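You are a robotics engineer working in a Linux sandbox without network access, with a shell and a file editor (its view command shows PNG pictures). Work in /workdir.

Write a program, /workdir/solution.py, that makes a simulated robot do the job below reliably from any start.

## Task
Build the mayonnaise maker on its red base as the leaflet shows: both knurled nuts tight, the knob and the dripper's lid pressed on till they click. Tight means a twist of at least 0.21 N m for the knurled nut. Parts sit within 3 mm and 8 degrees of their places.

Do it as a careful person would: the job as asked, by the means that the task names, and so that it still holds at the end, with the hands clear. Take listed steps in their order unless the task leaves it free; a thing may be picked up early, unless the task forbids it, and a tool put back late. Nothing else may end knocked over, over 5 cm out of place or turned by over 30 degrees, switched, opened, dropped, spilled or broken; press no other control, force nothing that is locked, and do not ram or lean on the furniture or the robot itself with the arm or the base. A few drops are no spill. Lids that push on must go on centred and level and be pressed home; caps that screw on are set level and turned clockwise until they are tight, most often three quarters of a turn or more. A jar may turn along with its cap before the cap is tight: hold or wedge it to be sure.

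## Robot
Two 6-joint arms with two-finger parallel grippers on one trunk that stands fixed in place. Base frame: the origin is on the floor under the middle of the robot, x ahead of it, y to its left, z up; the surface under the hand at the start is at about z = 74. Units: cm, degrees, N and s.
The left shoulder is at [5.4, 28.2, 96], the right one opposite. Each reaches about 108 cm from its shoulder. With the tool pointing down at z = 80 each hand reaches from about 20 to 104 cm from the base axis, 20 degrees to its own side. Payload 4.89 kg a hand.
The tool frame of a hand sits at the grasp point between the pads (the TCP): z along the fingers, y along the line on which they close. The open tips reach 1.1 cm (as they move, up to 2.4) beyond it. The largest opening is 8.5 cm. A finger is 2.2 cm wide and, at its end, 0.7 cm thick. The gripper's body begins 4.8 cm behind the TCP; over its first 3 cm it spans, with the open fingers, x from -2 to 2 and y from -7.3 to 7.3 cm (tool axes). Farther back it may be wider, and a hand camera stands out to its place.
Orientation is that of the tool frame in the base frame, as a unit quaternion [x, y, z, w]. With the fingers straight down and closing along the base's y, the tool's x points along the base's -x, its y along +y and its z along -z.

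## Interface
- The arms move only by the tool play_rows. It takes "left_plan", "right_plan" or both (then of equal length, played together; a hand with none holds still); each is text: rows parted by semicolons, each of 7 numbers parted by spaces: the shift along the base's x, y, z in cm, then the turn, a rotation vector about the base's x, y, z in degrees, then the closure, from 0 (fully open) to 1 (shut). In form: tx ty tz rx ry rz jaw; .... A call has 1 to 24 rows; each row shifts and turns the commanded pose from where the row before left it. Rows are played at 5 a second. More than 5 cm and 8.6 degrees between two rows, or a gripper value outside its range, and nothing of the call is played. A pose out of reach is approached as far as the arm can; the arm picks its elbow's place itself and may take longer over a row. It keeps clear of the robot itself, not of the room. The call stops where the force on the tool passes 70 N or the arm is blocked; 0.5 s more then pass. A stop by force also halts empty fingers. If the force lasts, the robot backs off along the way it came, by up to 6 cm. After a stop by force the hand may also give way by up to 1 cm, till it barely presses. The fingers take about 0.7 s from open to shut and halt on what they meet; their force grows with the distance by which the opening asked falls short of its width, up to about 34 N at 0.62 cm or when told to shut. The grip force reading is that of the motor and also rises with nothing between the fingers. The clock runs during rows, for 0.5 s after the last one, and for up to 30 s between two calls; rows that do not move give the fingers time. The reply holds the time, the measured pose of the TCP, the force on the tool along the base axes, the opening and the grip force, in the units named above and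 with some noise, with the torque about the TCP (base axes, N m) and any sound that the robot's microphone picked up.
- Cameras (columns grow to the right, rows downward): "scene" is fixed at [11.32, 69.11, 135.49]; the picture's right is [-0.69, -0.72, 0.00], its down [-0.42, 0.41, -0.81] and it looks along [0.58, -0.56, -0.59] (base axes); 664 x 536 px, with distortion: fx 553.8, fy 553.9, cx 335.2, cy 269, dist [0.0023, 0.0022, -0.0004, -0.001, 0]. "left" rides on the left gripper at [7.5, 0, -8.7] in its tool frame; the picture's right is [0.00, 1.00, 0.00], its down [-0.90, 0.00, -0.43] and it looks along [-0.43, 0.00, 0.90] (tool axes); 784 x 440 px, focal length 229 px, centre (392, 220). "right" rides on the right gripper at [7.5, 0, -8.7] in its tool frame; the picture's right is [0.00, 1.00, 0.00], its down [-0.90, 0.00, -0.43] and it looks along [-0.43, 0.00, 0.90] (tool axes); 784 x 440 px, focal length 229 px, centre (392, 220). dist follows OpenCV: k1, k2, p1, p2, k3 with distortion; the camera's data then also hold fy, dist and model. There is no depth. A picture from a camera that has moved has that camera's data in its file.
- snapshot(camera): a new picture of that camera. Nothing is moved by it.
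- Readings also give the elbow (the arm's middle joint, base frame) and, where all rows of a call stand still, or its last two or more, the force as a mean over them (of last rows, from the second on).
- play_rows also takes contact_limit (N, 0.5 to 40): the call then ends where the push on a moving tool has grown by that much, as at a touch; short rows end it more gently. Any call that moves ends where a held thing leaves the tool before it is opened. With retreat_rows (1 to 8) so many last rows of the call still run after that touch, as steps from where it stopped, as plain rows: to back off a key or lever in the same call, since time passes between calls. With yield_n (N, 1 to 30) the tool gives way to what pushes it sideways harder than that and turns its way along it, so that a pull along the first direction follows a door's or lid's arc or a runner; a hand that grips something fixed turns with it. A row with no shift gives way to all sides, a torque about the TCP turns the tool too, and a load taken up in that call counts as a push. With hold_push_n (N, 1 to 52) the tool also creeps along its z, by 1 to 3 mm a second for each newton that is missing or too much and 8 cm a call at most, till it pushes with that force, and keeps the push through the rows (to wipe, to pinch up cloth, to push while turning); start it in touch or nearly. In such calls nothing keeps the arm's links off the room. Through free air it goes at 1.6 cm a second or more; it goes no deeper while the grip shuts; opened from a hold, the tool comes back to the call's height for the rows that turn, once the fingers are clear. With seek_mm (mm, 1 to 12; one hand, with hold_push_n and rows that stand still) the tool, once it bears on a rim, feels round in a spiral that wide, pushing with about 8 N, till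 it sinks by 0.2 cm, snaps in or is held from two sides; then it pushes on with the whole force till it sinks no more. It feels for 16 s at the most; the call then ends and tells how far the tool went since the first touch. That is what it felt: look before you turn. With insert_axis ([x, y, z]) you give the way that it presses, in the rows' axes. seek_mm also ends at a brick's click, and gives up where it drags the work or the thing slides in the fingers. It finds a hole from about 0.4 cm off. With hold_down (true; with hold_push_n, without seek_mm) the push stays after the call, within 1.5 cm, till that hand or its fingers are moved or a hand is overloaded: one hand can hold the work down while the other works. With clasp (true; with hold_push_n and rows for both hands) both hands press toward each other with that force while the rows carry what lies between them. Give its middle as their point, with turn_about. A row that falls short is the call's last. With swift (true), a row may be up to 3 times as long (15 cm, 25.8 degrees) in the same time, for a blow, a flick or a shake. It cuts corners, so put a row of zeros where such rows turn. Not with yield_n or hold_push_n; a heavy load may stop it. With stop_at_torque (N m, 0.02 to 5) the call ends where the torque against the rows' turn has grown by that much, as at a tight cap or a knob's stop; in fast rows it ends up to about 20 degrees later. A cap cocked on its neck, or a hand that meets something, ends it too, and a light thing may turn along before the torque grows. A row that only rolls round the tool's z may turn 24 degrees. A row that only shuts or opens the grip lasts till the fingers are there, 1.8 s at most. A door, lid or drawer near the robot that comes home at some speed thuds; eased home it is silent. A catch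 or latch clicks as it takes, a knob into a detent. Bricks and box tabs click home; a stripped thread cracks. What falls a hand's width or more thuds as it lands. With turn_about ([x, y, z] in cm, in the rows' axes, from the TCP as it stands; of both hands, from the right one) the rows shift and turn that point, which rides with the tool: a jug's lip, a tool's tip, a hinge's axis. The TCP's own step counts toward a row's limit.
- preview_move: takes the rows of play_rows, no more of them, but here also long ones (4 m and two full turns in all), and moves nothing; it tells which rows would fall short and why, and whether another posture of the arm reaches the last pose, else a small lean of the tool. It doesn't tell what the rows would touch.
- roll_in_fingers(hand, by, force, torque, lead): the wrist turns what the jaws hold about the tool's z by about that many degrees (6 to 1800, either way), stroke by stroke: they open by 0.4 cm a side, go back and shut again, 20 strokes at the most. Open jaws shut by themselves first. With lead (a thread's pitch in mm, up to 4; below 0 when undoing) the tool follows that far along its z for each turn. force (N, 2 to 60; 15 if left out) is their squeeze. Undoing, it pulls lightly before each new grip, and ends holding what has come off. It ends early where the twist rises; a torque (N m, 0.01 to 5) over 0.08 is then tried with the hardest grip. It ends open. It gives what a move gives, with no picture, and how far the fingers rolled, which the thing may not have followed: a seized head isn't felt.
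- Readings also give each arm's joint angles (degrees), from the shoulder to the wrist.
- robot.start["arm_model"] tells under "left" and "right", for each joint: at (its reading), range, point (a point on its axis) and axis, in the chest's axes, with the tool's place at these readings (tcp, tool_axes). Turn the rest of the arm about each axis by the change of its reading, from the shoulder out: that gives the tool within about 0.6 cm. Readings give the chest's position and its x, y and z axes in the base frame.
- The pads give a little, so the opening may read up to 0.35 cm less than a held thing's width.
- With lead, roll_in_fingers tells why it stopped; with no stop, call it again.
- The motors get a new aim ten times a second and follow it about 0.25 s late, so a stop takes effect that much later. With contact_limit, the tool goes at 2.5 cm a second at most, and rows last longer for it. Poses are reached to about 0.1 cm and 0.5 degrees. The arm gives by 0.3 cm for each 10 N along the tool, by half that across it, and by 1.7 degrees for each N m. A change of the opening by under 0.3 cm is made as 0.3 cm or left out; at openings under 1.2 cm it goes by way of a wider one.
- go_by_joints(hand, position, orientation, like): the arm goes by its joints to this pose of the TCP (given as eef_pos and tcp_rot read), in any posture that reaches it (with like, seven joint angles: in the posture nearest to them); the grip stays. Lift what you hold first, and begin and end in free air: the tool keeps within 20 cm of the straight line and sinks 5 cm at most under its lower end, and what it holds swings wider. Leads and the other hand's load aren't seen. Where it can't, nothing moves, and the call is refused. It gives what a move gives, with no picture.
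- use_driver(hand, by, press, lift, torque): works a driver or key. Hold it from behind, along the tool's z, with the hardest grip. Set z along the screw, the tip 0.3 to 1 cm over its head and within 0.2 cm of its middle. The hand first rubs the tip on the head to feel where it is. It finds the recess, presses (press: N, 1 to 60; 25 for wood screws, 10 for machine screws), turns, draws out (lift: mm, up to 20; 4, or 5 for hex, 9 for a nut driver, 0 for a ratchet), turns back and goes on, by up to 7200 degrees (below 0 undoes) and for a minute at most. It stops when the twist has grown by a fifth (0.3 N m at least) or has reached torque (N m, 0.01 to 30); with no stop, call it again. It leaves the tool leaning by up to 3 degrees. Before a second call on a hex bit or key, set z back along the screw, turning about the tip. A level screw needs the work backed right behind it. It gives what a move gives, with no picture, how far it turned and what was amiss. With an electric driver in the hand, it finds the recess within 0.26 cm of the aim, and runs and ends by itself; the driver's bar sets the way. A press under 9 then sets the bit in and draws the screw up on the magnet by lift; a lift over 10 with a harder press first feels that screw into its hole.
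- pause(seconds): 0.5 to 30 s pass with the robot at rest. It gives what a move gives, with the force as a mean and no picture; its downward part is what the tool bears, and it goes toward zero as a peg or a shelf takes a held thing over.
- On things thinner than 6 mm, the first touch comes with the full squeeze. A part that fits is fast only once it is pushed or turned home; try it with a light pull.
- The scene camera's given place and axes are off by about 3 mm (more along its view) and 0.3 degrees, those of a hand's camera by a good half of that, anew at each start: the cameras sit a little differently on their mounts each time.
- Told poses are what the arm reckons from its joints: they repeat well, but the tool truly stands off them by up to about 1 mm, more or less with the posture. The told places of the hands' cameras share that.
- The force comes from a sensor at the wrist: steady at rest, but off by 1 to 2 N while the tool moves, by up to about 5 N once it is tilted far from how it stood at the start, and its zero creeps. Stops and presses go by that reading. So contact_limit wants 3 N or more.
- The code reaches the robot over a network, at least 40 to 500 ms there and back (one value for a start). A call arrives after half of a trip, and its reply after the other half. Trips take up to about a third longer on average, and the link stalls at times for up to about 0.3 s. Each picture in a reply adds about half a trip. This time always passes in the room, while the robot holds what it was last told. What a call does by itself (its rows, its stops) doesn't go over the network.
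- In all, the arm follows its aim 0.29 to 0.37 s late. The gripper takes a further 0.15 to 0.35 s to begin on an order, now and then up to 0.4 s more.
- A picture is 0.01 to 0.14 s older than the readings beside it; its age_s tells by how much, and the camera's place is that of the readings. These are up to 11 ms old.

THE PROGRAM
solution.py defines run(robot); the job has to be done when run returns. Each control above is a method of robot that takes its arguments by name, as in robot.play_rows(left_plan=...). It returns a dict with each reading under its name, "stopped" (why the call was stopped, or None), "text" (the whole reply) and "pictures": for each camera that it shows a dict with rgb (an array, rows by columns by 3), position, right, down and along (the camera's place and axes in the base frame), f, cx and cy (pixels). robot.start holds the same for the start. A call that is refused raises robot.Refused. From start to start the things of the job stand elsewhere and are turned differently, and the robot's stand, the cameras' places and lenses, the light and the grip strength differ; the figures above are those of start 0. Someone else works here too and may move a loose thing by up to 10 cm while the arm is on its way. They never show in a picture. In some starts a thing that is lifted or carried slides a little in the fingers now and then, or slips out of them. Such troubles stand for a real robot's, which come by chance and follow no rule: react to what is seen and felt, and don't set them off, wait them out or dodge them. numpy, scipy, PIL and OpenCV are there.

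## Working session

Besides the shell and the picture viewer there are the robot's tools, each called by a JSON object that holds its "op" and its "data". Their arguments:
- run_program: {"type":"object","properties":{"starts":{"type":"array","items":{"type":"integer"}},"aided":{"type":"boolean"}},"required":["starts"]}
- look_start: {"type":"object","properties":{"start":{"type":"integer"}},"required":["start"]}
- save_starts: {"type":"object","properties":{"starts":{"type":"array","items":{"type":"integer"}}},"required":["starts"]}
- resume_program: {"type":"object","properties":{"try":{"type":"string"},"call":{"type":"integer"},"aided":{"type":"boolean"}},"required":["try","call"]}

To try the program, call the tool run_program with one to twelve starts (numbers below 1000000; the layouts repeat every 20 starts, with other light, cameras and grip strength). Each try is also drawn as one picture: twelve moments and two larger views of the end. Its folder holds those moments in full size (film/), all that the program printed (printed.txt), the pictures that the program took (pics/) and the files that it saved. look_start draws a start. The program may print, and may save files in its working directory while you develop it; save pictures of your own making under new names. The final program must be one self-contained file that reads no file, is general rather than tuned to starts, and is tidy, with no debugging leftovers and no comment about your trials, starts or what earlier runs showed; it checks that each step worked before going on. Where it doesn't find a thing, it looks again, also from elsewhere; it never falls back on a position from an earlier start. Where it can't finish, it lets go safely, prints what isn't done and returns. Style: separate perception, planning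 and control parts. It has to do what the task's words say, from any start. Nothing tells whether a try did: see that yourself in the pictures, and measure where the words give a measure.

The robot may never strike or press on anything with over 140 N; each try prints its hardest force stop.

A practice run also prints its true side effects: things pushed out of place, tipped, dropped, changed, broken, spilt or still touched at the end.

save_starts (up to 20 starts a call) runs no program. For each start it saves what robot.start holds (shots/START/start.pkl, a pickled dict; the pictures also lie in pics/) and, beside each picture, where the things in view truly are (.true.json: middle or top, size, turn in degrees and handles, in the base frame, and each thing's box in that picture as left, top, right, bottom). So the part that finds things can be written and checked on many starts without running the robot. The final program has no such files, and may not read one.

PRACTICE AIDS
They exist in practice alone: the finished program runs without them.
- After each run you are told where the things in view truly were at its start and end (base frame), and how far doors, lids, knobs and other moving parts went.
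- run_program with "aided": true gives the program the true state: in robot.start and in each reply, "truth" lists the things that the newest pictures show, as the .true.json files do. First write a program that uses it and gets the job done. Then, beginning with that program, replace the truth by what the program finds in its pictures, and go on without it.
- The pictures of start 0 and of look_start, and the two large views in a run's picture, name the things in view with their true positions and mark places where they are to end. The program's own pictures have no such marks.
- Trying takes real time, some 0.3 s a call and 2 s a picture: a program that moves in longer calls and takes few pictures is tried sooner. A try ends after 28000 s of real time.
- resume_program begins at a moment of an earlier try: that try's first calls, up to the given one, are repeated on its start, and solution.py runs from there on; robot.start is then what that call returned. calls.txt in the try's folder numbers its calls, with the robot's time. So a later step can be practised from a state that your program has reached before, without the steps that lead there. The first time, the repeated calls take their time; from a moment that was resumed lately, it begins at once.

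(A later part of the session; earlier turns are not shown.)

```bash
cd /workdir && ls && wc -l src/*.py && cat build.sh && cat src/1_model.py
```

```text
build.sh
cal0.py
col.py
core0.py
crop.py
crops.py
dev.py
dev_truthjob.py
drops.py
ds.py
e1.py
e2.py
e3.py
e4.py
e5.py
e6.py
e7.py
ed.py
g.py
inj.py
last.sh
leaf.py
lib0.py
lib1.py
m2.py
meas.py
mech.py
mech2.py
mech3.py
mech_head.py
mont.py
nt.py
pics
plancheck.py
rp.py
runs
shots
show.py
slides.py
solution.py
src
src_018
src_024
src_025
start0
t_cal.py
t_crop.py
t_dbg.py
t_dbg2.py
t_fall.py
t_find.py
t_fit.py
t_hand.py
t_id.py
t_idd.py
t_idv.py
t_leaf.py
t_mc.py
t_pl.py
t_plan.py
t_rack.py
t_rim.py
t_rod.py
t_rt.py
t_search.py
t_side.py
t_stock.py
t_tmp.py
tab.py
v
  410 src/1_model.py
  660 src/2_vision.py
  291 src/3_plan.py
  122 src/4_control.py
  473 src/5_job.py
 1956 total
#!/bin/sh
cd /workdir; cat src/*.py > solution.py
[ "$1" = final ] || { [ -n "$1" ] && cat "$@" >> solution.py; cat dev.py >> solution.py; }
python3 -c "import solution" && wc -l solution.py
"""Builds the mayonnaise maker on its red base, step by step as the leaflet shows.

Lengths are in cm, angles in degrees, forces in N. A pose is a 4 x 4 matrix.
The frame of a part has its origin in its foot, on the axis by which it is mounted.
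"""
from contextlib import suppress
from dataclasses import dataclass, field, replace
from functools import lru_cache
from itertools import islice, pairwise, product

import cv2
import numpy as np
from scipy.ndimage import gaussian_filter1d, maximum_filter1d
from scipy.optimize import least_squares
from scipy.spatial.transform import Rotation

inv = np.linalg.inv
norm = np.linalg.norm


class Setback(Exception):
    """A step went wrong in a way that another attempt may mend."""


class OutOfReach(Setback):
    """An arm fell short of a pose, without having touched anything."""


# ======================================================================================
# Geometry
# ======================================================================================

def frame(position=(0, 0, 0), turn=(0, 0, 0)):
    """Pose from a position and a rotation vector."""
    pose = np.eye(4)
    pose[:3, :3] = cv2.Rodrigues(np.radians(np.array(turn, float)))[0]
    pose[:3, 3] = position
    return pose


def upright(x=0.0, y=0.0, z=0.0, yaw=0.0):
    return frame((x, y, z), (0, 0, yaw))


def transform(pose, points):
    return np.asarray(points) @ pose[:3, :3].T + pose[:3, 3]


def transform_all(poses, points):
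    return points @ poses[:, :3, :3].transpose(0, 2, 1) + poses[:, None, :3, 3]


def shifted(pose, shift):
    return frame(shift) @ pose


def raised(pose, rise):
    return shifted(pose, (0, 0, rise))


def at_height(pose, z):
    return raised(pose, z - pose[2, 3])


def turn_of(pose):
    return Rotation.from_matrix(pose[:3, :3]).as_rotvec(degrees=True)


def heading(pose):
    """Yaw of a part or of a tool, read from its y axis."""
    return np.degrees(np.arctan2(-pose[0, 1], pose[1, 1]))


def pitch_of(tool):
    return np.degrees(np.arctan2(-tool[2, 0], -tool[2, 2]))


def levelled(pose):
    return upright(*pose[:3, 3], heading(pose))


def wrap(angle, period=360.0):
    return (angle + period / 2) % period - period / 2


def turned_toward(pose, yaw, period):
    """The pose turned about its own axis by whole periods, as near to a yaw as that goes."""
    turn = wrap(yaw - heading(pose))
    return pose @ upright(yaw=turn - wrap(turn, period) if period else turn)


def tool_pose(position=(0, 0, 0), yaw=0.0, pitch=0.0, roll=0.0):
    """Fingers down, the camera behind them; a pitch swings the tips away from the camera."""
    return (upright(*position, yaw) @ frame(turn=(0, -pitch, 0)) @ frame(turn=(roll, 0, 0))
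            @ frame(turn=(0, 180, 0)))


def disc(radius, z0, z1, x=0.0, y=0.0):
    """A solid is an upright prism: middle, half sizes, corner radius, bottom and top."""
    return [x, y, radius, radius, radius, z0, z1]


def slab(x0, x1, y0, y1, z0, z1):
    return [(x0 + x1) / 2, (y0 + y1) / 2, (x1 - x0) / 2, (y1 - y0) / 2, 0.0, z0, z1]


def corners(solids):
    """Points around the tops and the bottoms of solids."""
    angles = np.radians(np.arange(7.5, 360, 15))
    ring = np.c_[np.cos(angles), np.sin(angles)]
    return np.vstack([np.c_[(x, y) + np.sign(ring) * (length - radius, width - radius) + ring * radius,
                            np.full(len(ring), z)]
                      for x, y, length, width, radius, *heights in solids for z in heights])


def gaps(solids, points):
    """Signed distances of points from the sides, the tops and the bottoms of solids."""
    solids = np.asarray(solids)
    out = np.abs(points[..., None, :2] - solids[:, :2]) - solids[:, 2:4] + solids[:, 4:5]
    side = norm(np.maximum(out, 0), axis=-1) + np.minimum(out.max(-1), 0) - solids[:, 4]
    return side, points[..., None, 2] - solids[:, 6], solids[:, 5] - points[..., None, 2]


# ======================================================================================
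# The robot's hands and the kit
# ======================================================================================

TABLE = 74.0
BASE_FACING = -90.0             # the leaflet shows the maker with its dripper toward the builder
FULL_OPENING = 8.5
CAMERA_ON_TOOL = (frame((7.5, 0, -8.7)) @ frame(turn=(0, -25.5, 0)) @ frame(turn=(0, 0, 90)))


def tip_depth(opening):
    """How far the finger tips reach beyond the TCP."""
    return np.interp(opening, [0.0, 1.7, 2.5, 3.4, 5.1, 6.8, 8.5],
                     [2.38, 2.40, 2.37, 2.28, 2.04, 1.65, 1.05])


def hand_section(opening, rise):
    """The gripper at a height above its tips: its inner and outer half width, and its half thickness."""
    half = opening / 2
    outer = np.interp(rise, [2.0, 3.7, 4.5, 8.0, 10.5, 12.0],
                      [half + 0.75, half + 1.4, half + 3.1, max(half + 3.1, 6.3), 6.3, 4.3])
    return np.where(rise < tip_depth(opening) + 4.7, half, -0.01), outer, np.interp(rise, [3.7, 4.5, 9.5, 10.5], [1.1, 2.0, 2.0, 3.8])


@dataclass
class Grip:
    """How a kind of part is taken: across which width, how high above its foot and where."""
    width: float
    height: float
    spots: tuple = ()           # (x, y, yaw of the tool); a round part has none
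    offset: float = 0.0         # of a round part: from its axis along the closing line
    pitches: tuple = (0, 10, 20, 28, 35)
    room: float = 2.0           # how much wider the fingers are opened
    band: np.ndarray = None     # of a fallen part: the ends of the line on which the pads take it
    yaw: float = 0.0            # how the closing line is turned from the y axis of the posture
    rolls: tuple = (0,)         # how far the hand may be turned about that line
    bite: float = 0.05          # how far the tips reach past it, at the least
    between: tuple = (-99, 99)  # the heights in the part beyond which it is too wide for the fingers
    give: float = 0.27          # how much less than the width the opening may read

    def cramped(self):
        """The same grip with the least room that will do."""
        return replace(self, room=0.7, bite=-0.15 * min(self.width, 2.0))


@dataclass(eq=False)
class Kind:
    name: str
    solids: list
    grip: Grip = None
    period: float = 0.0         # the turn after which it looks the same; 0 if round
    hang: float = 0.0           # of a part that cannot stand: how far it reaches down through the rack

    @property
    def whole(self):
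        return self

    @property
    def height(self):
        return max(solid[6] for solid in self.solids)

    @property
    def keyed(self):
        """Whether it matters how it is turned."""
        return self.period >= 90


ROD_X = 8.5
BASE = Kind("base", [slab(-10.5, 10.5, -6.5, 6.5, 0, 2.2), disc(0.4, 2.2, 16.6, -ROD_X),
                     disc(0.4, 2.2, 16.6, ROD_X)], period=180)
BOWL = Kind("bowl", [disc(5.5, 0, 8.2)], Grip(0.4, 6.0, offset=5.4, pitches=(0,)))
PILLAR = Kind("pillar", [disc(0.9, 0, 8.5)], Grip(1.75, 6.8))
DECK = Kind("deck", [slab(-5, 5, -5.8, 5.4, 0, 1.2), slab(-10, 10, -1.8, 1.8, 0, 1.2),
                     disc(0.4, 1.2, 2.1, 0, 2.2)],
            Grip(3.6, 0.2, ((-6.4, 0, 180), (6.4, 0, 0)), pitches=(0, 10)), 360)
BEATER = Kind("beater", [disc(0.8, 0, 2.0), disc(1.12, 2.0, 8.9), disc(1.7, 8.9, 9.9), disc(0.7, 9.9, 11.25)],
              Grip(1.4, 10.0), 30, hang=8.9)
GEAR = Kind("gear", [disc(2.7, 0, 1.0), disc(0.68, 1.0, 3.7),
                     slab(-0.38, 0.38, -0.38, 0.38, 3.7, 5.1)], Grip(1.4, 1.6), 90)
SPACER = Kind("spacer", [disc(0.9, 0, 2.5)], Grip(1.75, 0.6))
BRIDGE = Kind("bridge", [slab(-10, 10, -1.8, 3.6, 0, 1.0)],
              Grip(5.4, 0.2, tuple((x, 0.9, yaw) for x in (0, -3, 3, -6, 6) for yaw in (0, 180)),
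                   pitches=(0, 10), room=1.2), 360)
NUT = Kind("nut", [disc(1.4, 0, 1.6)], Grip(2.75, 0.3, pitches=(0,)))
DRIPPER = Kind("dripper", [disc(0.45, 0, 2.0), disc(1.6, 2.0, 6.6)], Grip(3.2, 4.4), hang=2.0)
LID = Kind("lid", [disc(1.3, 0, 0.8), disc(1.6, 0.8, 1.9)], Grip(3.2, 0.8, pitches=(0, 10)))
CRANK = Kind("crank", [slab(-0.85, 0.85, -0.85, 0.85, 0, 1.4), slab(0.85, 4.15, -0.7, 0.7, 0, 1.0),
                       disc(0.25, 1.0, 2.4, 3.4)],
             Grip(1.7, 0.25, ((0, 0, 0), (0, 0, 180)), pitches=(0, 10)), 360)
KNOB = Kind("knob", [disc(0.8, 0, 1.6), disc(0.95, 1.6, 3.2)], Grip(1.85, 1.2))

TRAY = Kind("tray", [slab(-10, 10, -4.75, 4.75, 0, 1.2)], period=180)
PEG = Kind("peg", [disc(0.3, 0, 3.2)])
RACK = Kind("rack", [slab(-8.5, 8.5, -3, 3, 0, 10)], period=180)
SHEET = Kind("leaflet", [slab(0.54 * low, 40, -21.5, 21.5, 0, high)
                         for low, high in pairwise((0, 1, 2, 3, 4.5, 6, 8, 10, 12, 15, 18, 22, 26, 30))])
ROOM = Kind("table, wall and trunk", [slab(0, 130, -90, 90, -3, 0), slab(102, 130, -90, 90, 0, 99),
                                      slab(-20, 19, -16, 16, 0, 60)])
KEPT_ON = {PILLAR: TRAY, SPACER: TRAY, NUT: TRAY, BEATER: RACK, DRIPPER: RACK}
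PLATFORMS = (TRAY, RACK, BASE, DECK, BRIDGE)


@dataclass(eq=False)
class Posture(Kind):
    """A way in which a part may come to lie when it falls. Its frame is level, on the ground under it."""
    part: Kind = None
    lean: np.ndarray = None     # the pose of the part in that frame
    tilt: float = 0.0           # how far the part is tipped over about y
    spare_grips: list = None    # good enough to fetch it out of a corner

    @property
    def whole(self):
        return self.part

    @property
    def next_tilt(self):
        """The tilt to which a hand can turn it in one go; a part that cannot stand is laid flat."""
        return self.tipped(90).tilt if self.part.hang else 0 if self.tilt < 100 else self.tilt - 90

    def tipped(self, tilt):
        """The posture nearest to this one at another tilt."""
        lean = frame(turn=(0, tilt - self.tilt, 0)) @ self.lean
        return min((other for other in POSTURES[self.part] if other is not self.part),
                   key=lambda other: norm(turn_of(inv(other.lean) @ lean)))

    def resting(self, tilt):
        """The pose of its frame where the part is tipped to another tilt and set on the ground."""
        turned = frame(turn=(0, tilt - self.tilt, 0))
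        return raised(turned, -transform(turned @ self.lean, corners(self.part.solids))[:, 2].min())


def tumbled(kind, tilts, *grips, first=np.eye(4)):
    """The postures of a part that is turned in some way first, and then tipped over by several angles."""
    postures = []
    for tilt in tilts:
        lean = frame(turn=(0, tilt, 0)) @ first
        points = transform(lean, corners(kind.solids))
        middle = transform(lean, np.mean(grips[0].band, axis=0)) if kind.hang else (points.min(0) + points.max(0)) / 2
        lean = shifted(lean, -np.r_[middle[:2], points[:, 2].min()])
        boxes = [transform(lean, corners([solid])) for solid in kind.solids]
        solids = [slab(*np.c_[box.min(0), box.max(0)].ravel()) for box in boxes]
        period = 0 if tilt % 180 == 0 and not kind.keyed else 360
        grip, *spare = (replace(grip, band=transform(lean, grip.band)) for grip in grips
                        if grip.yaw == 0 or abs(tilt - 90) < 10)
        postures.append(Posture(kind.name, solids, grip, period, 0.0, kind, lean, tilt, spare))
    return postures


SLANTS = (0, -15, 15, -30, 30, -45)


def across(width, z0, z1, pitches=SLANTS, **more):
    """A grip across a round stretch of a fallen part."""
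    return Grip(width, 0.0, pitches=pitches, room=1.4, band=[(0, 0, z0), (0, 0, z1)],
                rolls=(0, -14, 14, -28, 28, -42, 42), give=min(0.6, 0.6 * width), **more)


def endwise(z0, z1, radius, first=np.eye(4)):
    """Grips on the two ends of a part that lies on its side: in the middle, and toward either side."""
    return [Grip(z1 - z0, 0.0, pitches=SLANTS, room=1.2, yaw=90.0, give=0.6,
                 band=transform(inv(first), [(x, y, (z0 + z1) / 2) for x in (-radius, radius)]))
            for y in (0.0, -0.55, 0.55)]


def crank_postures(yaw):
    first = upright(yaw=yaw)
    return tumbled(CRANK, (60, 90), CRANK_ENDS, endwise(0.0, 1.4, 0.85, first)[0], first=first)


CRANK_ENDS = replace(across(5.0, 0, 0), band=[(1.65, -0.7, 0.75), (1.65, 0.7, 0.75)], rolls=(0,))
POSTURES = {
    PILLAR: [PILLAR] + tumbled(PILLAR, (55, 75, 90), across(1.75, 5.0, 8.0), across(1.75, 3.0, 5.5),
                               across(1.75, 1.0, 3.5)),
    BEATER: [BEATER] + tumbled(BEATER, (60, 85), across(1.4, 10.0, 11.25, between=(9.9, 99)),
                               across(0.4, 5.2, 7.1, (0, -15, 15)), across(3.15, 8.6, 10.2)),
    GEAR: [GEAR] + tumbled(GEAR, (121,), across(5.3, 0.0, 1.0)),
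    SPACER: tumbled(SPACER, (0, 90), across(1.75, 0.2, 2.4), *endwise(0.0, 2.5, 0.9)),
    NUT: tumbled(NUT, (0, 45, 90, 135, 180), across(2.75, 0.5, 1.6), *endwise(0.0, 1.6, 0.8)),
    DRIPPER: [DRIPPER] + tumbled(DRIPPER, (60, 90, 180), across(3.2, 4.4, 6.5), across(3.2, 2.2, 4.4),
                                 *endwise(0.0, 6.6, 0.45)),
    LID: tumbled(LID, (0, 60, 90, 135, 180), across(3.2, 0.8, 1.9), *endwise(0.0, 1.9, 1.1),
                 across(2.5, 0.0, 0.8, between=(-99, 0.85))),
    CRANK: [CRANK] + crank_postures(90) + crank_postures(-90)
    + tumbled(CRANK, (180,), CRANK_ENDS, first=upright(yaw=90) @ frame(turn=(0, 14, 0))),
    KNOB: tumbled(KNOB, (0, 87, 180), across(1.85, 1.9, 3.0), *endwise(0.0, 3.2, 0.6), across(1.7, 0.0, 1.6)),
}


@dataclass(eq=False)
class Step:
    """One part going onto its host: its seat, and the height at which it first meets its guide."""
    kind: Kind
    host: Kind
    seat: tuple
    entry: float
    proud: float = 0.0          # how far above its seat it stays till it is screwed or pressed home


LEAFLET = [
    Step(BOWL, BASE, (0, 0, 1.6), 2.2),
    Step(PILLAR, BASE, (-ROD_X, 0, 2.2), 16.6),
    Step(PILLAR, BASE, (ROD_X, 0, 2.2), 16.6),
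    Step(DECK, BASE, (0, 0, 10.7), 16.6),
    Step(BEATER, DECK, (-2.2, -1.2, -7.7), 1.2),
    Step(BEATER, DECK, (2.2, -1.2, -7.7), 1.2),
    Step(GEAR, DECK, (0, 2.2, 1.2), 2.2),
    Step(SPACER, BASE, (-ROD_X, 0, 11.9), 16.6),
    Step(SPACER, BASE, (ROD_X, 0, 11.9), 16.6),
    Step(BRIDGE, BASE, (0, 0, 14.4), 17.0),
    Step(NUT, BASE, (-ROD_X, 0, 15.4), 16.6, 0.7),
    Step(NUT, BASE, (ROD_X, 0, 15.4), 16.6, 0.7),
    Step(DRIPPER, DECK, (0, -4.4, -0.8), 1.2),
    Step(LID, DRIPPER, (0, 0, 5.8), 6.6, 0.1),
    Step(CRANK, GEAR, (0, 0, 3.7), 5.1),
    Step(KNOB, CRANK, (3.4, 0, 1.0), 2.4, 0.15),
]


@dataclass(eq=False)
class Item:
    """One real part, and what is known of where it is."""
    kind: Kind
    pose: np.ndarray
    mounted: bool = False
    doubtful: bool = False      # it may have fallen, and has not been looked at closely since
    bad_grasps: list = field(default_factory=list)

    @property
    def fallen(self):
        return self.kind is not self.kind.whole

    @property
    def top(self):
        return self.pose[2, 3] + self.kind.height

    def straighten(self, within):
        """Counts a fallen part as standing again if it leans by less than an angle."""
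        if self.fallen and (self.pose @ self.kind.lean)[2, 2] > np.cos(np.radians(within)):
            self.kind, self.pose = self.kind.whole, levelled(self.pose @ self.kind.lean)


@dataclass
class World:
    items: list = field(default_factory=list)
    fixtures: list = field(default_factory=list)

    def lacks(self, kind):
        return sum(step.kind is kind for step in LEAFLET) > sum(item.kind.whole is kind for item in self.items)

    def loose(self, kind):
        return [item for item in self.items if item.kind.whole is kind and not item.mounted]

    def mounted(self, kind):
        return next(item for item in self.items if item.kind is kind and item.mounted)

    def others(self, item):
        return [other for other in self.items if other is not item]

    def obstacles(self, item):
        return self.others(item) + self.fixtures

    def ground(self, points, without=None):
        """The height of what a part would stand on at some places."""
        level = np.full(points.shape[:-1], TABLE)
        for item in self.obstacles(without):
            if item.kind in PLATFORMS:
                plates = [solid for solid in item.kind.solids if solid[4] == 0]
                over = gaps(plates, transform(inv(levelled(item.pose)), points))[0].min(-1) < 0
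                level[over] = np.maximum(level[over], item.pose[2, 3] + plates[0][6])
        return level

    def skyline(self, without=None):
        return max((other.top for other in self.obstacles(without) if other.kind is not SHEET),
                   default=TABLE + BASE.height)

    def move_built(self, base_pose):
        change = base_pose @ inv(self.mounted(BASE).pose)
        for item in self.items:
            if item.mounted:
                item.pose = change @ item.pose

    def seat(self, step):
        """The level pose in which a part ends, straight under the mouth of its guide."""
        host = self.mounted(step.host).pose
        mouth = transform(host, (*step.seat[:2], step.entry))
        return upright(*mouth[:2], transform(host, step.seat)[2], heading(host))
```

```bash
cd /workdir && cat src/2_vision.py
```

```text
# ======================================================================================
# Perception: what the parts look like
# ======================================================================================

@dataclass(frozen=True)
class Colour:
    """A colour as log red/green, log blue/green and log brightness against the table's."""
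    middle: tuple
    spread: tuple
    contrast: tuple = None      # the mix of channels that drops at its edges, if one always does
    ragged: int = 1             # on a toothed outline: for how many points the tip of a tooth stands

    def likeness(self, rgb):
        red, green, blue = np.moveaxis(np.log(np.maximum(rgb, 0) + 0.05), -1, 0)
        shade = (red - green, blue - green, np.log(np.maximum(rgb.mean(-1), 0) + 0.05))
        distance = sum(((value - middle) / spread) ** 2
                       for value, middle, spread in zip(shade, self.middle, self.spread))
        return 1 / (1 + distance ** 3)


TABLE_TINT = np.array([0.74, 1.0, 0.98])
RED = Colour((1.0, 0.0, -0.3), (0.65, 0.5, 2.0), (1.0, -1.0, 0.0))
BLUE = Colour((-0.4, 0.6, -0.3), (0.55, 0.4, 2.0), (0.0, -1.0, 1.0))
YELLOW = Colour((0.2, -1.4, 0.0), (0.45, 0.85, 2.0), (0.25, 0.75, -1.0))
OCHRE = Colour((0.25, -1.0, -0.5), (0.5, 0.85, 2.5))
GREEN = Colour((-0.75, -0.7, -0.8), (0.6, 0.48, 2.5), (-0.5, 1.0, -0.5))
WOOD = Colour((0.22, -0.34, 0.1), (0.22, 0.22, 1.5))
WHITE = Colour((0.0, 0.0, 0.6), (0.18, 0.2, 0.85))
SHADED = Colour((0.0, 0.0, 0.1), (0.2, 0.22, 1.5))
PAPER = Colour((0.0, 0.0, 0.1), (0.2, 0.22, 1.5), (2.0, -1.0, -1.0))
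STEEL = Colour((0.0, 0.0, 0.4), (0.18, 0.2, 1.1))
DULL = Colour((0.0, 0.0, -0.7), (0.2, 0.25, 1.0))
BLACK = Colour((0.0, 0.0, -1.4), (0.6, 0.6, 0.95), (-0.4, -0.4, -0.4))


def circle(radius, x=0.0, y=0.0):
    angles = np.linspace(0, 2 * np.pi, int(np.clip(radius * 36, 20, 120)), endpoint=False)
    return np.c_[x + radius * np.cos(angles), y + radius * np.sin(angles)]


def polygon(corners, spacing):
    corners = np.array(corners, float)
    return np.vstack([np.linspace(start, end, int(norm(end - start) / spacing) + 1, endpoint=False)
                      for start, end in zip(corners, np.roll(corners, -1, 0))])


def rectangle(x0, x1, y0, y1, spacing):
    return polygon([(x0, y0), (x1, y0), (x1, y1), (x0, y1)], spacing)


def cog(teeth, root, tip):
    flanks = ((root, -0.3), (tip, -0.11), (tip, 0.11), (root, 0.3))
    return polygon([transform(upright(yaw=(tooth + share) * 360 / teeth), (radius, 0, 0))[:2]
                    for tooth in range(teeth) for radius, share in flanks], 0.3)


@dataclass
class Rim:
    """A level edge of a part: around a top face, around a hole in it, or around a foot."""
    role: str
    loop: np.ndarray            # counter-clockwise
    z: float
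    colour: Colour

    def __post_init__(self):
        ahead = np.roll(self.loop, -1, 0) - self.loop
        self.points = np.c_[self.loop + ahead / 2, np.full(len(ahead), self.z)]
        self.along = np.c_[ahead / norm(ahead, axis=1, keepdims=True), np.zeros(len(ahead))]
        self.along *= -1 if self.role == "hole" else 1
        self.outward = np.cross(self.along, (0, 0, 1))

    def shows(self, eye):
        """Where it stands out for an eye in the part's frame; creases do on mirroring metal only."""
        facing = ((eye - self.points) * self.outward).sum(1) > 0
        if self.role == "foot":
            return facing
        return ~facing | (self.colour in (STEEL, DULL))


def walls(loop, z0, z1, colour):
    return [Rim("top", loop, z1, colour), Rim("foot", loop, z0, colour)]


DECK_OUTLINE = [(-5, -5.8), (5, -5.8), (5, -1.8), (10, -1.8), (10, 1.8), (5, 1.8), (5, 5.4),
                (-5, 5.4), (-5, 1.8), (-10, 1.8), (-10, -1.8), (-5, -1.8)]
DECK_HOLES = [(1.22, -2.2, -1.2), (1.22, 2.2, -1.2), (0.52, 0, -4.4), (0.47, -ROD_X, 0), (0.47, ROD_X, 0)]
BRIDGE_HOLES = [(0.75, 0, 2.2), (0.47, -ROD_X, 0), (0.47, ROD_X, 0)]

# The first rim of a kind bounds the face by which it is searched for.
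RIMS = {
    "base": walls(rectangle(-10.5, 10.5, -6.5, 6.5, 0.4), 0.1, 2.1, RED)
    + [Rim("top", circle(0.38, x), 16.57, STEEL) for x in (-ROD_X, ROD_X)],
    "bowl": [Rim("top", circle(5.45), 8.25, DULL)],
    "pillar": [Rim("top", circle(0.91), 8.5, STEEL), Rim("hole", circle(0.45), 8.48, STEEL)],
    "deck": walls(polygon(DECK_OUTLINE, 0.4), 0.05, 1.15, WHITE)
    + [Rim("hole", circle(*hole), 1.15, WHITE) for hole in DECK_HOLES],
    "beater": walls(cog(12, 1.2, 1.7), 8.95, 9.9, YELLOW)
    + [Rim("top", circle(0.67), 11.25, OCHRE), Rim("foot", circle(1.15), 7.68, YELLOW)],
    "gear": walls(cog(20, 2.2, 2.7), 0.0, 0.95, BLUE)
    + [Rim("top", rectangle(-0.4, 0.4, -0.4, 0.4, 0.07), 5.05, STEEL)],
    "spacer": walls(circle(0.9), 0.05, 2.45, BLACK),
    "bridge": walls(rectangle(-10, 10, -1.8, 3.6, 0.4), 0.05, 0.95, RED)
    + [Rim("hole", circle(*hole), 0.95, RED) for hole in BRIDGE_HOLES],
    "nut": [Rim("top", circle(1.38), 1.58, STEEL), Rim("hole", circle(0.43), 1.58, STEEL)],
    "dripper": walls(circle(1.59), 2.15, 6.6, GREEN),
    "lid": walls(circle(1.6), 0.9, 1.75, WHITE),
    "crank": [Rim("top", rectangle(0.7, 4.17, -0.74, 0.74, 0.15), 0.95, STEEL),
              Rim("top", rectangle(-0.85, 0.85, -0.85, 0.85, 0.15), 1.38, STEEL),
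              Rim("hole", rectangle(-0.44, 0.44, -0.44, 0.44, 0.15), 1.38, STEEL),
              Rim("top", circle(0.21, 3.4), 2.4, STEEL)],
    "knob": [Rim("top", circle(0.95), 2.95, BLACK), Rim("foot", circle(0.8), 0.1, BLACK)],
    "tray": walls(rectangle(-10, 10, -4.75, 4.75, 0.4), 0.05, 1.15, WOOD),
    "rack": walls(rectangle(-8.5, 8.5, -3, 3, 0.4), 0.05, 9.95, WOOD),
    "leaflet": [Rim("foot", rectangle(0, 1, -20, 20, 0.8), 0.1, PAPER)],
}
# Convex lumps that make up a part, where its solids are not close enough to its shape.
LUMPS = {
    "beater": [(replace(YELLOW, ragged=7), [disc(1.68, 8.95, 9.9)]), (YELLOW, [disc(1.15, 7.68, 8.95)]),
               (YELLOW, [disc(0.67, 9.9, 11.25)]), (STEEL, [disc(0.2, 4.6, 7.68)])],
    "gear": [(replace(BLUE, ragged=7), [disc(2.68, 0, 1.0)]), (SHADED, GEAR.solids[1:2]), (SHADED, GEAR.solids[2:])],
    "nut": [(SHADED, [disc(1.38, 0.5, 1.6)]), (SHADED, [disc(0.8, 0, 0.5)])],
    "lid": [(SHADED, [disc(1.45, 0.8, 1.9), disc(1.58, 0.9, 1.7)]), (SHADED, [disc(1.1, 0, 0.8), disc(1.22, 0.2, 0.8)])],
    "crank": [(SHADED, [solid]) for solid in CRANK.solids],
    "knob": [(BLACK, [disc(0.8, 1.5, 3.2), disc(0.95, 2.0, 2.95)]), (BLACK, [disc(0.8, 0, 1.5)])],
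}


class Rims:
    """The look of a part that stands upright."""

    def __init__(self, kind):
        self.kind, self.rims = kind, RIMS[kind.name]
        self.colour, self.z, self.marks = self.rims[0].colour, self.rims[0].z, self.rims[0].points[::8]
        self.faces = [(rim.role, rim.points) for rim in self.rims if rim.role != "foot" and abs(rim.z - self.z) < 0.5]

    def contours(self, eye):
        """The points, directions and colour of each edge that shows to an eye in the part's frame."""
        for rim in self.rims:
            shown = rim.shows(eye) & ~covered(rim.points, eye, Item(self.kind, np.eye(4)))
            yield rim.points[shown], rim.along[shown], rim.colour


class Silhouette:
    """The look of a part in any posture: the outline of its lumps."""
    SPACING = 0.15

    def __init__(self, posture):
        lumps = LUMPS.get(posture.name) or [(RIMS[posture.name][0].colour, [solid]) for solid in posture.part.solids]
        self.lumps = [(colour, transform(posture.lean, corners(solids))) for colour, solids in lumps]
        self.colour, self.marks = lumps[0][0], np.vstack([points[::6] for _, points in self.lumps])
        self.stepped = posture.part in (NUT, LID)       # only the step between their lumps tells which way up they are
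        self.z = np.mean([points[:, 2].mean() for colour, points in self.lumps if colour.middle == self.colour.middle])
        self.faces = [("top", self._outline(points, np.array([0, 0, 1e3])))
                      for colour, points in self.lumps if colour.middle == self.colour.middle]

    @staticmethod
    def _shadow(points, eye):
        return ((points - eye)[:, :2] * eye[2] / (eye[2] - points[:, 2:])).astype(np.float32)

    def _outline(self, points, eye):
        return points[cv2.convexHull(self._shadow(points, eye), returnPoints=False).ravel()]

    def contours(self, eye):
        outlines = [(colour, self._outline(points, eye), norm(points.mean(0) - eye)) for colour, points in self.lumps]
        for colour, outline, distance in outlines:
            ahead = np.roll(outline, -1, 0) - outline
            lengths = np.r_[0, np.cumsum(norm(ahead, axis=1))]
            stations = np.arange(0.05, lengths[-1], self.SPACING)
            side = np.searchsorted(lengths, stations) - 1
            along = ahead[side] / norm(ahead[side], axis=1, keepdims=True)
            points = outline[side] + along * (stations - lengths[side])[:, None]
            others = [self._shadow(other, eye) for _, other, its_distance in outlines
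                      if other is not outline and (its_distance < distance or not self.stepped)]
            shown = np.array([all(cv2.pointPolygonTest(other, spot.tolist(), True) < -0.06 for other in others)
                              for spot in self._shadow(points, eye)])
            shown &= norm(np.cross(along, points - eye), axis=1) > 0.4 * norm(points - eye, axis=1)
            yield points[shown], along[shown], colour


@lru_cache(maxsize=None)
def look_of(kind):
    return Rims(kind) if kind is kind.whole else Silhouette(kind)


# ======================================================================================
# Perception: pictures and measurements
# ======================================================================================

@dataclass
class Camera:
    """A hand camera: how it sits on the tool, and the colour that the table has in it."""
    mount: np.ndarray = field(default_factory=CAMERA_ON_TOOL.copy)
    table: np.ndarray = None
    calibrated: bool = False


@lru_cache(maxsize=64)
def hand_depths(opening, focal, centre, shape):
    """For each pixel, the depth at which the robot's own hand blocks the view."""
    columns, rows = np.meshgrid(np.arange(0, shape[1], 2), np.arange(0, shape[0], 2))
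    rays = np.dstack([(columns - centre[0]) / focal, (rows - centre[1]) / focal, np.ones(rows.shape)])
    depths = np.full(rows.shape, np.inf, np.float32)
    for depth in np.arange(15.0, 2.0, -0.2):
        x, y, z = np.moveaxis(transform(CAMERA_ON_TOOL, rays * depth), -1, 0)
        rise = tip_depth(opening) - z
        inner, outer, thick = hand_section(opening, rise)
        depths[(rise > 0) & (np.abs(x) < thick) & (np.abs(y) > inner) & (np.abs(y) < outer)] = depth
    return cv2.resize(cv2.erode(depths, np.ones((3, 3))), shape[::-1], interpolation=cv2.INTER_NEAREST)


class View:
    """One picture of a hand camera, balanced so that grey things are grey."""

    def __init__(self, camera, picture, tcp, opening):
        self.camera = camera
        self.load = None        # the item in the fingers, where it hides what is looked at
        self.focal = float(picture["f"])
        self.centre = (picture["cx"] - 0.5, picture["cy"] - 0.5)
        axes = np.array([picture["right"], picture["down"], picture["along"]], float).T
        turn = Rotation.from_matrix(axes @ CAMERA_ON_TOOL[:3, :3].T)
        self.tool = frame(tcp, turn.as_rotvec(degrees=True))
        rgb = cv2.GaussianBlur(np.asarray(picture["rgb"], np.float32), (0, 0), 0.6)
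        if camera.table is None:
            camera.table = np.median(rgb[:len(rgb) // 2].reshape(-1, 3), axis=0)
        self.rgb = rgb * (TABLE_TINT / camera.table).astype(np.float32)
        self.hand = hand_depths(round(opening, 1), self.focal, self.centre, rgb.shape[:2])

    @property
    def pose(self):
        return self.tool @ self.camera.mount

    def project(self, points, mount=None):
        local = transform(inv(self.pose if mount is None else self.tool @ mount), points)
        return local[..., :2] / np.maximum(local[..., 2:], 0.1) * self.focal + self.centre

    def sees(self, points):
        """Which points are in the picture and not behind the hand."""
        pixels = np.round(self.project(points)).astype(int)
        inner = np.clip(pixels, 4, np.array(self.hand.shape[::-1]) - 5)
        depth = transform(inv(self.pose), points)[..., 2]
        return (pixels == inner).all(-1) & (depth > 2) & (depth < self.hand[inner[..., 1], inner[..., 0]])

    def sample(self, pixels):
        return cv2.remap(self.rgb, pixels.astype(np.float32), None, cv2.INTER_LINEAR,
                         borderMode=cv2.BORDER_REPLICATE)


def covered(points, eye, item):
    """Which points an item hides from an eye."""
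    points, eye = transform(inv(item.pose), points), transform(inv(item.pose), eye)
    hidden = np.zeros(len(points), bool)
    for solid in item.kind.solids:
        heights = np.linspace(np.clip(points[:, 2] + 0.25, solid[5], None), solid[6], 24).T
        shares = (heights - points[:, 2:]) / (eye[2] - points[:, 2:])
        beside = gaps([solid], points[:, None] + shares[..., None] * (eye - points)[:, None])[0]
        hidden |= (beside.min((1, 2)) < -0.02) & (points[:, 2] + 0.25 < solid[6])
    return hidden


class Trace:
    """The edges that one picture shows along the rims of a part at a supposed pose."""
    STEP = 0.5

    def __init__(self, view, kind, pose, reach, blockers=()):
        self.view = view
        eye = view.pose[:3, 3]
        edges, directions, colours = zip(*look_of(kind).contours(transform(inv(pose), eye)))
        points = np.vstack(edges)
        places = transform(pose, points)
        keep = view.sees(places)
        for item in [*blockers, view.load] if view.load else blockers:
            keep[keep] = ~covered(places[keep], eye, item)
        self.rim = np.repeat(np.arange(len(edges)), [len(edge) for edge in edges])[keep]
        self.points, self.pixels = points[keep], view.project(places[keep])
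        ahead = self.points + 0.01 * np.vstack(directions)[keep]
        along = view.project(transform(pose, ahead)) - self.pixels
        self.normals = along[:, ::-1] * [-1, 1] / norm(along, axis=1, keepdims=True)
        self.offsets = np.arange(-np.ceil(reach), np.ceil(reach) + 0.1, self.STEP)
        self.slope = np.zeros((len(self.points), len(self.offsets)))
        self.strength = self.slope.copy()
        for index in np.unique(self.rim):
            self._scan(self.rim == index, colours[index])

    def _scan(self, chosen, colour):
        offsets = np.arange(self.offsets[0] - 2, self.offsets[-1] + 2.1, self.STEP)
        rgb = self.view.sample(self.pixels[chosen, None] + offsets[:, None] * self.normals[chosen, None])
        drop = rgb[:, 2:-6] - rgb[:, 6:-2]
        slope = norm(drop, axis=-1) * 0.6 if colour.contrast is None else np.maximum(drop @ colour.contrast, 0)
        contrast = slope / (rgb[:, 4:-4].mean(-1) + 0.3)
        strength = contrast ** 2 / (contrast ** 2 + 0.06 ** 2) * colour.likeness(rgb[:, :-8])
< truncated lines 292-348 >
...3:] * spread[3:], degrees=True).as_matrix()
    return pose @ changes


def vote(kind, guess, views, spread):
    """The pose around a guess that most edges agree with, and their share."""
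    poses = scattered(guess, spread)
    votes, count = np.zeros(len(poses)), FEW_POINTS
    for view in views:
        marks = transform_all(poses[:60], look_of(kind).marks)
        strays = norm(view.project(marks) - view.project(marks[0]), axis=-1)[:, view.sees(marks[0])]
        reach = min(strays.max(initial=0.0), 30.0) + 2
        trace = Trace(view, kind, guess, reach)
        votes, count = votes + trace.votes(poses, 0.5 + reach / 12), count + len(trace.points)
    return poses[votes.argmax()], votes.max() / count


def settle(traces, misses, state):
    """Least squares that stray edges do not pull on; the state is in units of its spreads."""
    weight = np.concatenate([trace.weight for trace in traces])

    def costs(state):
        scaled = np.concatenate(misses(state)) / EDGE_NOISE
        return np.r_[np.sign(scaled) * np.sqrt(weight * np.log1p(scaled ** 2)), state]

    return least_squares(costs, state, method="lm", max_nfev=200).x


def rate(pose, traces, misses):
    shares = [np.mean(trace.weight * (np.abs(miss) < 0.9))
              for trace, miss in zip(traces, misses) if len(miss) >= FEW_POINTS]
    return Fit(pose, shares, sum(len(miss) for miss in misses))


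def fit(kind, guesses, views, spread, blockers=()):
    """Moves the best of some guesses onto the edges in some views."""
    spread = np.array(spread, float)
    polls = [vote(kind, guess, views, spread) for guess in guesses]
    best = int(np.argmax([share for _, share in polls]))
    change = inv(guesses[best]) @ vote(kind, polls[best][0], views, spread / 3)[0]
    state = np.r_[change[:3, 3] / spread[:3], turn_of(change) / spread[3:], 0.0]

    def pose_of(state):
        return guesses[best] @ frame(*(state[:6] * spread).reshape(2, 3))

    def misses(state):
        swell = 0.25 * state[6]
        return [trace.misses(pose_of(state)) - swell for trace in traces]

    for reach in (3, 2, 2):
        pose = pose_of(state)
        traces = [Trace(view, kind, pose, reach, blockers).match() for view in views]
        state = settle(traces, misses, state)
    return rate(pose_of(state), traces, misses(state))


def calibrate(camera, base, views):
    """Finds how a camera sits on its tool, and with it the base, from views of the base."""
    spread = np.array([0.15, 0.15, 0.25, 0.2, 0.2, 0.2, 1.0, 1.0, 0.05, 2.0, 0.3])

    def poses(state):
        values = state * spread
        return frame(values[:3]) @ CAMERA_ON_TOOL @ frame(turn=values[3:6]), base @ upright(*values[6:10])

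    def misses(state):
        mount, pose = poses(state)
        return [trace.misses(pose, mount) - state[10] * spread[10] for trace in traces]

    state = np.zeros(len(spread))
    for reach in (8, 4, 2):
        camera.mount, pose = poses(state)
        traces = [Trace(view, BASE, pose, reach).match() for view in views]
        state = settle(traces, misses, state)
    camera.mount, pose = poses(state)
    return rate(pose, traces, misses(state))


# Spreads of a part's shifts (x, y, z) and turns (about x, y, z) from where it is expected.
VAGUE = (0.8, 1.8, 0.05, 0.01, 0.01, 3.0)
SOUGHT = (0.7, 0.7, 0.06, 0.01, 0.01, 2.0)
ROUGH = (0.25, 0.25, 0.06, 0.01, 0.01, 2.0)
CLOSE = (0.1, 0.1, 0.12, 0.01, 0.01, 1.5)
KNOWN = (0.1, 0.1, 0.1, 0.01, 0.01, 0.2)
LEANING = (0.1, 0.1, 0.12, 2.5, 2.5, 1.5)
LEANING_ARM = (0.08, 0.08, 0.1, 0.5, 1.0, 1.5)
GRIPPED = (0.1, 0.1, 0.02, 0.05, 0.05, 1.5)
SLID = (0.03, 0.03, 0.2, 0.1, 0.1, 0.5)
TWISTED = (0.2, 0.2, 0.3, 3.0, 3.0, 3.0)
FALLEN = (0.45, 0.45, 0.06, 0.3, 1.0, 10.0)
STRAYED = (0.2, 0.2, 0.05, 0.1, 0.3, 2.0)
ASKEW = (0.3, 0.3, 0.55, 3.0, 7.0, 5.0)
FOOT_LINE = (1.5, 0.01, 0.05, 0.01, 0.01, 2.5)
FAINT, SURE = 0.2, 0.35


def measure(item, views, spread, blockers=()):
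    """Fits an item near its known pose; a cog is tried at every turn."""
    period = item.kind.period
    yaws = sorted(np.arange(-period / 2, period / 2, 3.0), key=abs) if 0 < period <= 90 else [0]
    near = [other for other in blockers if norm(other.pose[:2, 3] - item.pose[:2, 3]) < 20 and other.kind is not SHEET]
    return fit(item.kind, [item.pose @ upright(yaw=yaw) for yaw in yaws], views, spread, near)


def measure_held(kind, pose, view):
    """Fits a part in the fingers, which may have slid down from the pose it had in them."""
    guesses = [raised(pose, -slide) for slide in (0.0, 0.5, 1.0, 1.5, 2.0, -0.5)]
    slid = fit(kind, guesses, [view], SLID)
    if slid.support > 0.55:
        return slid
    twisted = fit(kind, guesses, [view], TWISTED)
    return twisted if twisted.support > max(slid.support + 0.25, 0.55) else slid


# ======================================================================================
# Perception: searching the table
# ======================================================================================

CELL = 0.2
WORKPLACE = ((25.0, 101.0), (-55.0, 62.0))
LEAFLET_STAND = (84.0, 33.0)
SEARCH_ORDER = (BRIDGE, DECK, BOWL, GEAR, BEATER, DRIPPER, PILLAR, NUT, LID, CRANK, KNOB, SPACER)


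@lru_cache(maxsize=None)
def template(kind, yaw):
    """Weights that reward a part's colour on its top face, and punish it around it and in its holes."""
    outlines = look_of(kind).faces
    half = int((max(norm(points[:, :2], axis=1).max() for _, points in outlines) + 1.2) / CELL)
    faces = {role: np.zeros((2 * half + 1, 2 * half + 1), np.uint8) for role in ("top", "hole")}
    for role, points in outlines:
        cells = transform(upright(yaw=yaw), points)[:, 1::-1] / CELL + half
        cv2.fillPoly(faces[role], [np.round(cells * 16).astype(np.int32)], 1, shift=4)
    inside, holes = faces["top"] > faces["hole"], cv2.erode(faces["hole"], np.ones((2, 2)))
    away = cv2.distanceTransform(1 - faces["top"], cv2.DIST_L2, 3) * CELL
    around = (away > 0.25) & (away < 1.0)
    return inside / inside.sum() - 0.8 * around / around.sum() - 0.4 * holes / max(holes.sum(), 1)


def likeness_from_above(colour, points, views):
    """How much some points have a colour; the views that look straight down on them count most."""
    total, weights = 0.0, 1e-3
    for view in views:
        rays = view.pose[:3, 3] - points
        weight = view.sees(points) * (rays[..., 2] / norm(rays, axis=-1)) ** 6
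        total, weights = total + weight * colour.likeness(view.sample(view.project(points))), weights + weight
    return total / weights


def terrain(world, area=WORKPLACE, without=None):
    """A grid of points on the table or on the flat things on it; it sinks where no part can be."""
    xs, ys = (np.arange(*span, CELL) for span in area)
    grid = np.dstack([*np.meshgrid(xs, ys, indexing="ij"), np.zeros((len(xs), len(ys)))])
    grid[..., 2] = world.ground(grid, without)
    for sheet in (item for item in world.fixtures if item.kind is SHEET):
        grid[gaps(SHEET.solids[:1], transform(inv(sheet.pose), grid))[0][..., 0] < 0, 2] = TABLE - 1.0
    return grid


def candidates(kind, views, ground):
    """Scores and poses at which the top face of a part seems to be, the best first."""
    look, feet = look_of(kind), ground - (ground[..., 2:] > TABLE + 5) * (0, 0, kind.hang)
    likeness = likeness_from_above(look.colour, feet + (0, 0, look.z), views).astype(np.float32)
    yaws = np.arange(0, kind.period, 4 if kind is kind.whole else 10) if kind.period > 90 else np.zeros(1)
    scores = np.array([cv2.filter2D(likeness, -1, template(kind, yaw)) for yaw in yaws])
    best = scores.max(0) * (feet[..., 2] > TABLE - 0.5)
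    peaks = np.argwhere((best >= cv2.dilate(best, np.ones((11, 11)))) & (best > 0.25))
    return [(best[i, j], upright(*feet[i, j], yaws[scores[:, i, j].argmax()]))
            for i, j in sorted(peaks, key=lambda peak: -best[tuple(peak)])[:10]]


def views_of(item, views):
    """The two views that look most steeply down on an item."""
    top = transform(item.pose, [(0, 0, look_of(item.kind).z)])
    return sorted((view for view in views if view.sees(top)[0]),
                  key=lambda view: norm(view.pose[:2, 3] - top[0, :2]))[:2]


def rough_fit(item, views, others, spread=ROUGH):
    chosen = views_of(item, views)
    return measure(item, chosen, spread, others) if chosen else Fit(item.pose, [], 0)


def overlaps(item, other):
    """Whether an item would be inside another one, or is only a hole in it."""
    if other.kind is PEG or other.kind is RACK and item.kind.hang:
        return False
    middle = transform(inv(other.pose) @ item.pose, [(0, 0, item.kind.height / 2)])
    beside, above, below = gaps(other.kind.solids, middle)
    depth = np.maximum(above, below) - item.kind.height / 2 + 0.5
    in_hole = any(cv2.pointPolygonTest(points[:, :2].astype(np.float32), middle[0, :2].tolist(), True) > -0.2
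                  for role, points in look_of(other.kind).faces if role == "hole")
    return in_hole or bool((np.maximum(beside, depth) < 0.2).any())


def possible(item, known):
    sunk = transform(item.pose, corners(item.kind.solids))[:, 2].min() < TABLE - 0.9
    return not sunk and not any(overlaps(item, other) for other in known)


def search(kinds, views, known, ground, spread=SOUGHT, level=None, least=0.9):
    """The likeliest part of some kinds that is not one of the known items, and how likely it is."""
    best, most = None, least
    for kind in kinds:
        for score, pose in candidates(kind, views, ground):
            if (score + 1.0 < most or not possible(Item(kind, pose), known)
                    or level is not None and abs(pose[2, 3] + kind.hang - level) > 0.5):
                continue
            found = rough_fit(Item(kind, pose), views, known, spread)
            item = Item(kind, found.pose)
            if found.mean_support > FAINT and score + found.mean_support > most and possible(item, known):
                best, most = item, score + found.mean_support
    return best, most


def identify(item, views, world):
    """Finds from close views how a part lies that may have fallen; tells whether it is there at all."""
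    area = [(middle - 7.0, middle + 7.0) for middle in item.pose[:2, 3]]
    ground, known, kind = terrain(world, area, item), world.obstacles(item), item.kind.whole
    best, most, postures = None, 0.0, POSTURES.get(kind, [kind])
    for posture in postures:
        poses = [pose for _, pose in candidates(posture, views, ground) if possible(Item(posture, pose), known)]
        poses = poses[:2] + [item.pose] * (posture in (item.kind, postures[0]))
        for guess in [pose @ upright(yaw=yaw) for pose in poses for yaw in (0, 180)[:1 + (posture.period == 360)]]:
            for spread, handicap in ((FALLEN, 0.0), (ASKEW, 0.1)):
                found = measure(Item(posture, guess), views, spread, known)
                evidence = (found.mean_support - handicap - SURE) * found.count
                if found.support > FAINT and evidence > most and possible(Item(posture, found.pose), known):
                    best, most = Item(posture, found.pose), evidence
    if best is None:
        return False
    item.kind, item.pose = best.kind, best.pose
    item.straighten(5.0)
    return True


def find_base(world, views):
    """Puts the base into the world, or moves it and all that is built on it to where it is now."""
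    built = [item for item in world.items if item.mounted]
    if built:
        found = max((measure(built[0], [view], ROUGH, built[1:]) for view in views),
                    key=lambda found: found.support * found.count)
        if found.support > 0.6 and found.count > 60:
            if norm(found.pose[:2, 3] - built[0].pose[:2, 3]) > 0.3:
                world.move_built(at_height(found.pose, built[0].pose[2, 3]))
            return
    base, _ = search([BASE], views, [], terrain(World()))
    if base is None:
        raise Setback("the base is not to be seen")
    facing = heading(built[0].pose) if built else BASE_FACING
    pose = turned_toward(base.pose, facing, BASE.period)
    if built:
        world.move_built(pose)
    else:
        world.items.append(Item(BASE, pose, mounted=True))


def find_leaflet(views, known):
    """Fits the line on which the leaflet stands, and finds the leaflet's white margin along it."""
    line = rough_fit(Item(SHEET, upright(*LEAFLET_STAND, TABLE)), views, known, FOOT_LINE).pose
    ys = np.arange(-45, 45, CELL)
    paper = likeness_from_above(PAPER, transform(line, [[(0.25, y, 0.5) for y in ys]]), views)[0]
    cover = np.convolve(paper - 0.35, np.ones(int(2 * SHEET.solids[0][3] / CELL)), "same")
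    return Item(SHEET, line @ upright(y=ys[cover.argmax()]))


def find_fixtures(world, views):
    """Finds the leaflet, the tray and the rack; the tray's pegs go along with it."""
    found = [find_leaflet(views, world.items)]
    for kind in (TRAY, RACK):
        fixture, _ = search([kind], views, found, terrain(World()), VAGUE)
        earlier = next((item for item in world.fixtures if item.kind is kind), None)
        if not (fixture or earlier):
            raise Setback(f"the {kind.name} is not to be seen")
        found.append(fixture or earlier)
    world.fixtures = found + [item for item in world.fixtures if item.kind is PEG]


def find_part(world, views, kind, false_leads):
    """Searches for a part in any place and posture."""
    known, ground = world.obstacles(None) + false_leads, terrain(world)
    standing, likelihood = search([kind], views, known, ground, least=0.75)
    if likelihood > 1.45:
        return standing
    fallen, other_likelihood = search(POSTURES.get(kind, [kind]), views, known, ground, ASKEW, least=0.75)
    return fallen if standing is None or other_likelihood > likelihood + 0.15 else standing


def find_kit(world, views):
    """Finds the parts as they are laid out at first: upright on the table, the tray or the rack."""
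    for kind in SEARCH_ORDER:
        level = TABLE + (KEPT_ON[kind].height if kind in KEPT_ON else 0.0)
        while world.lacks(kind):
            item, _ = search([kind], views, world.obstacles(None), terrain(world), level=level)
            if item is None:
                break
            world.items.append(item)
            if kind in (PILLAR, SPACER):
                world.fixtures.append(Item(PEG, at_height(item.pose, TABLE)))


def take_stock(world, views):
    """Keeps the loose parts that are still where they were; the first time, it finds them all."""
    find_base(world, views)
    find_fixtures(world, views)
    earlier, world.items = world.items, [item for item in world.items if item.mounted]
    if len(earlier) == 1:
        find_kit(world, views)
    for item in earlier:
        if not item.mounted:
            found = rough_fit(item, views, [other for other in earlier if other is not item] + world.fixtures)
            if found.mean_support > 0.55:
                item.pose = found.pose
                world.items.append(item)
```

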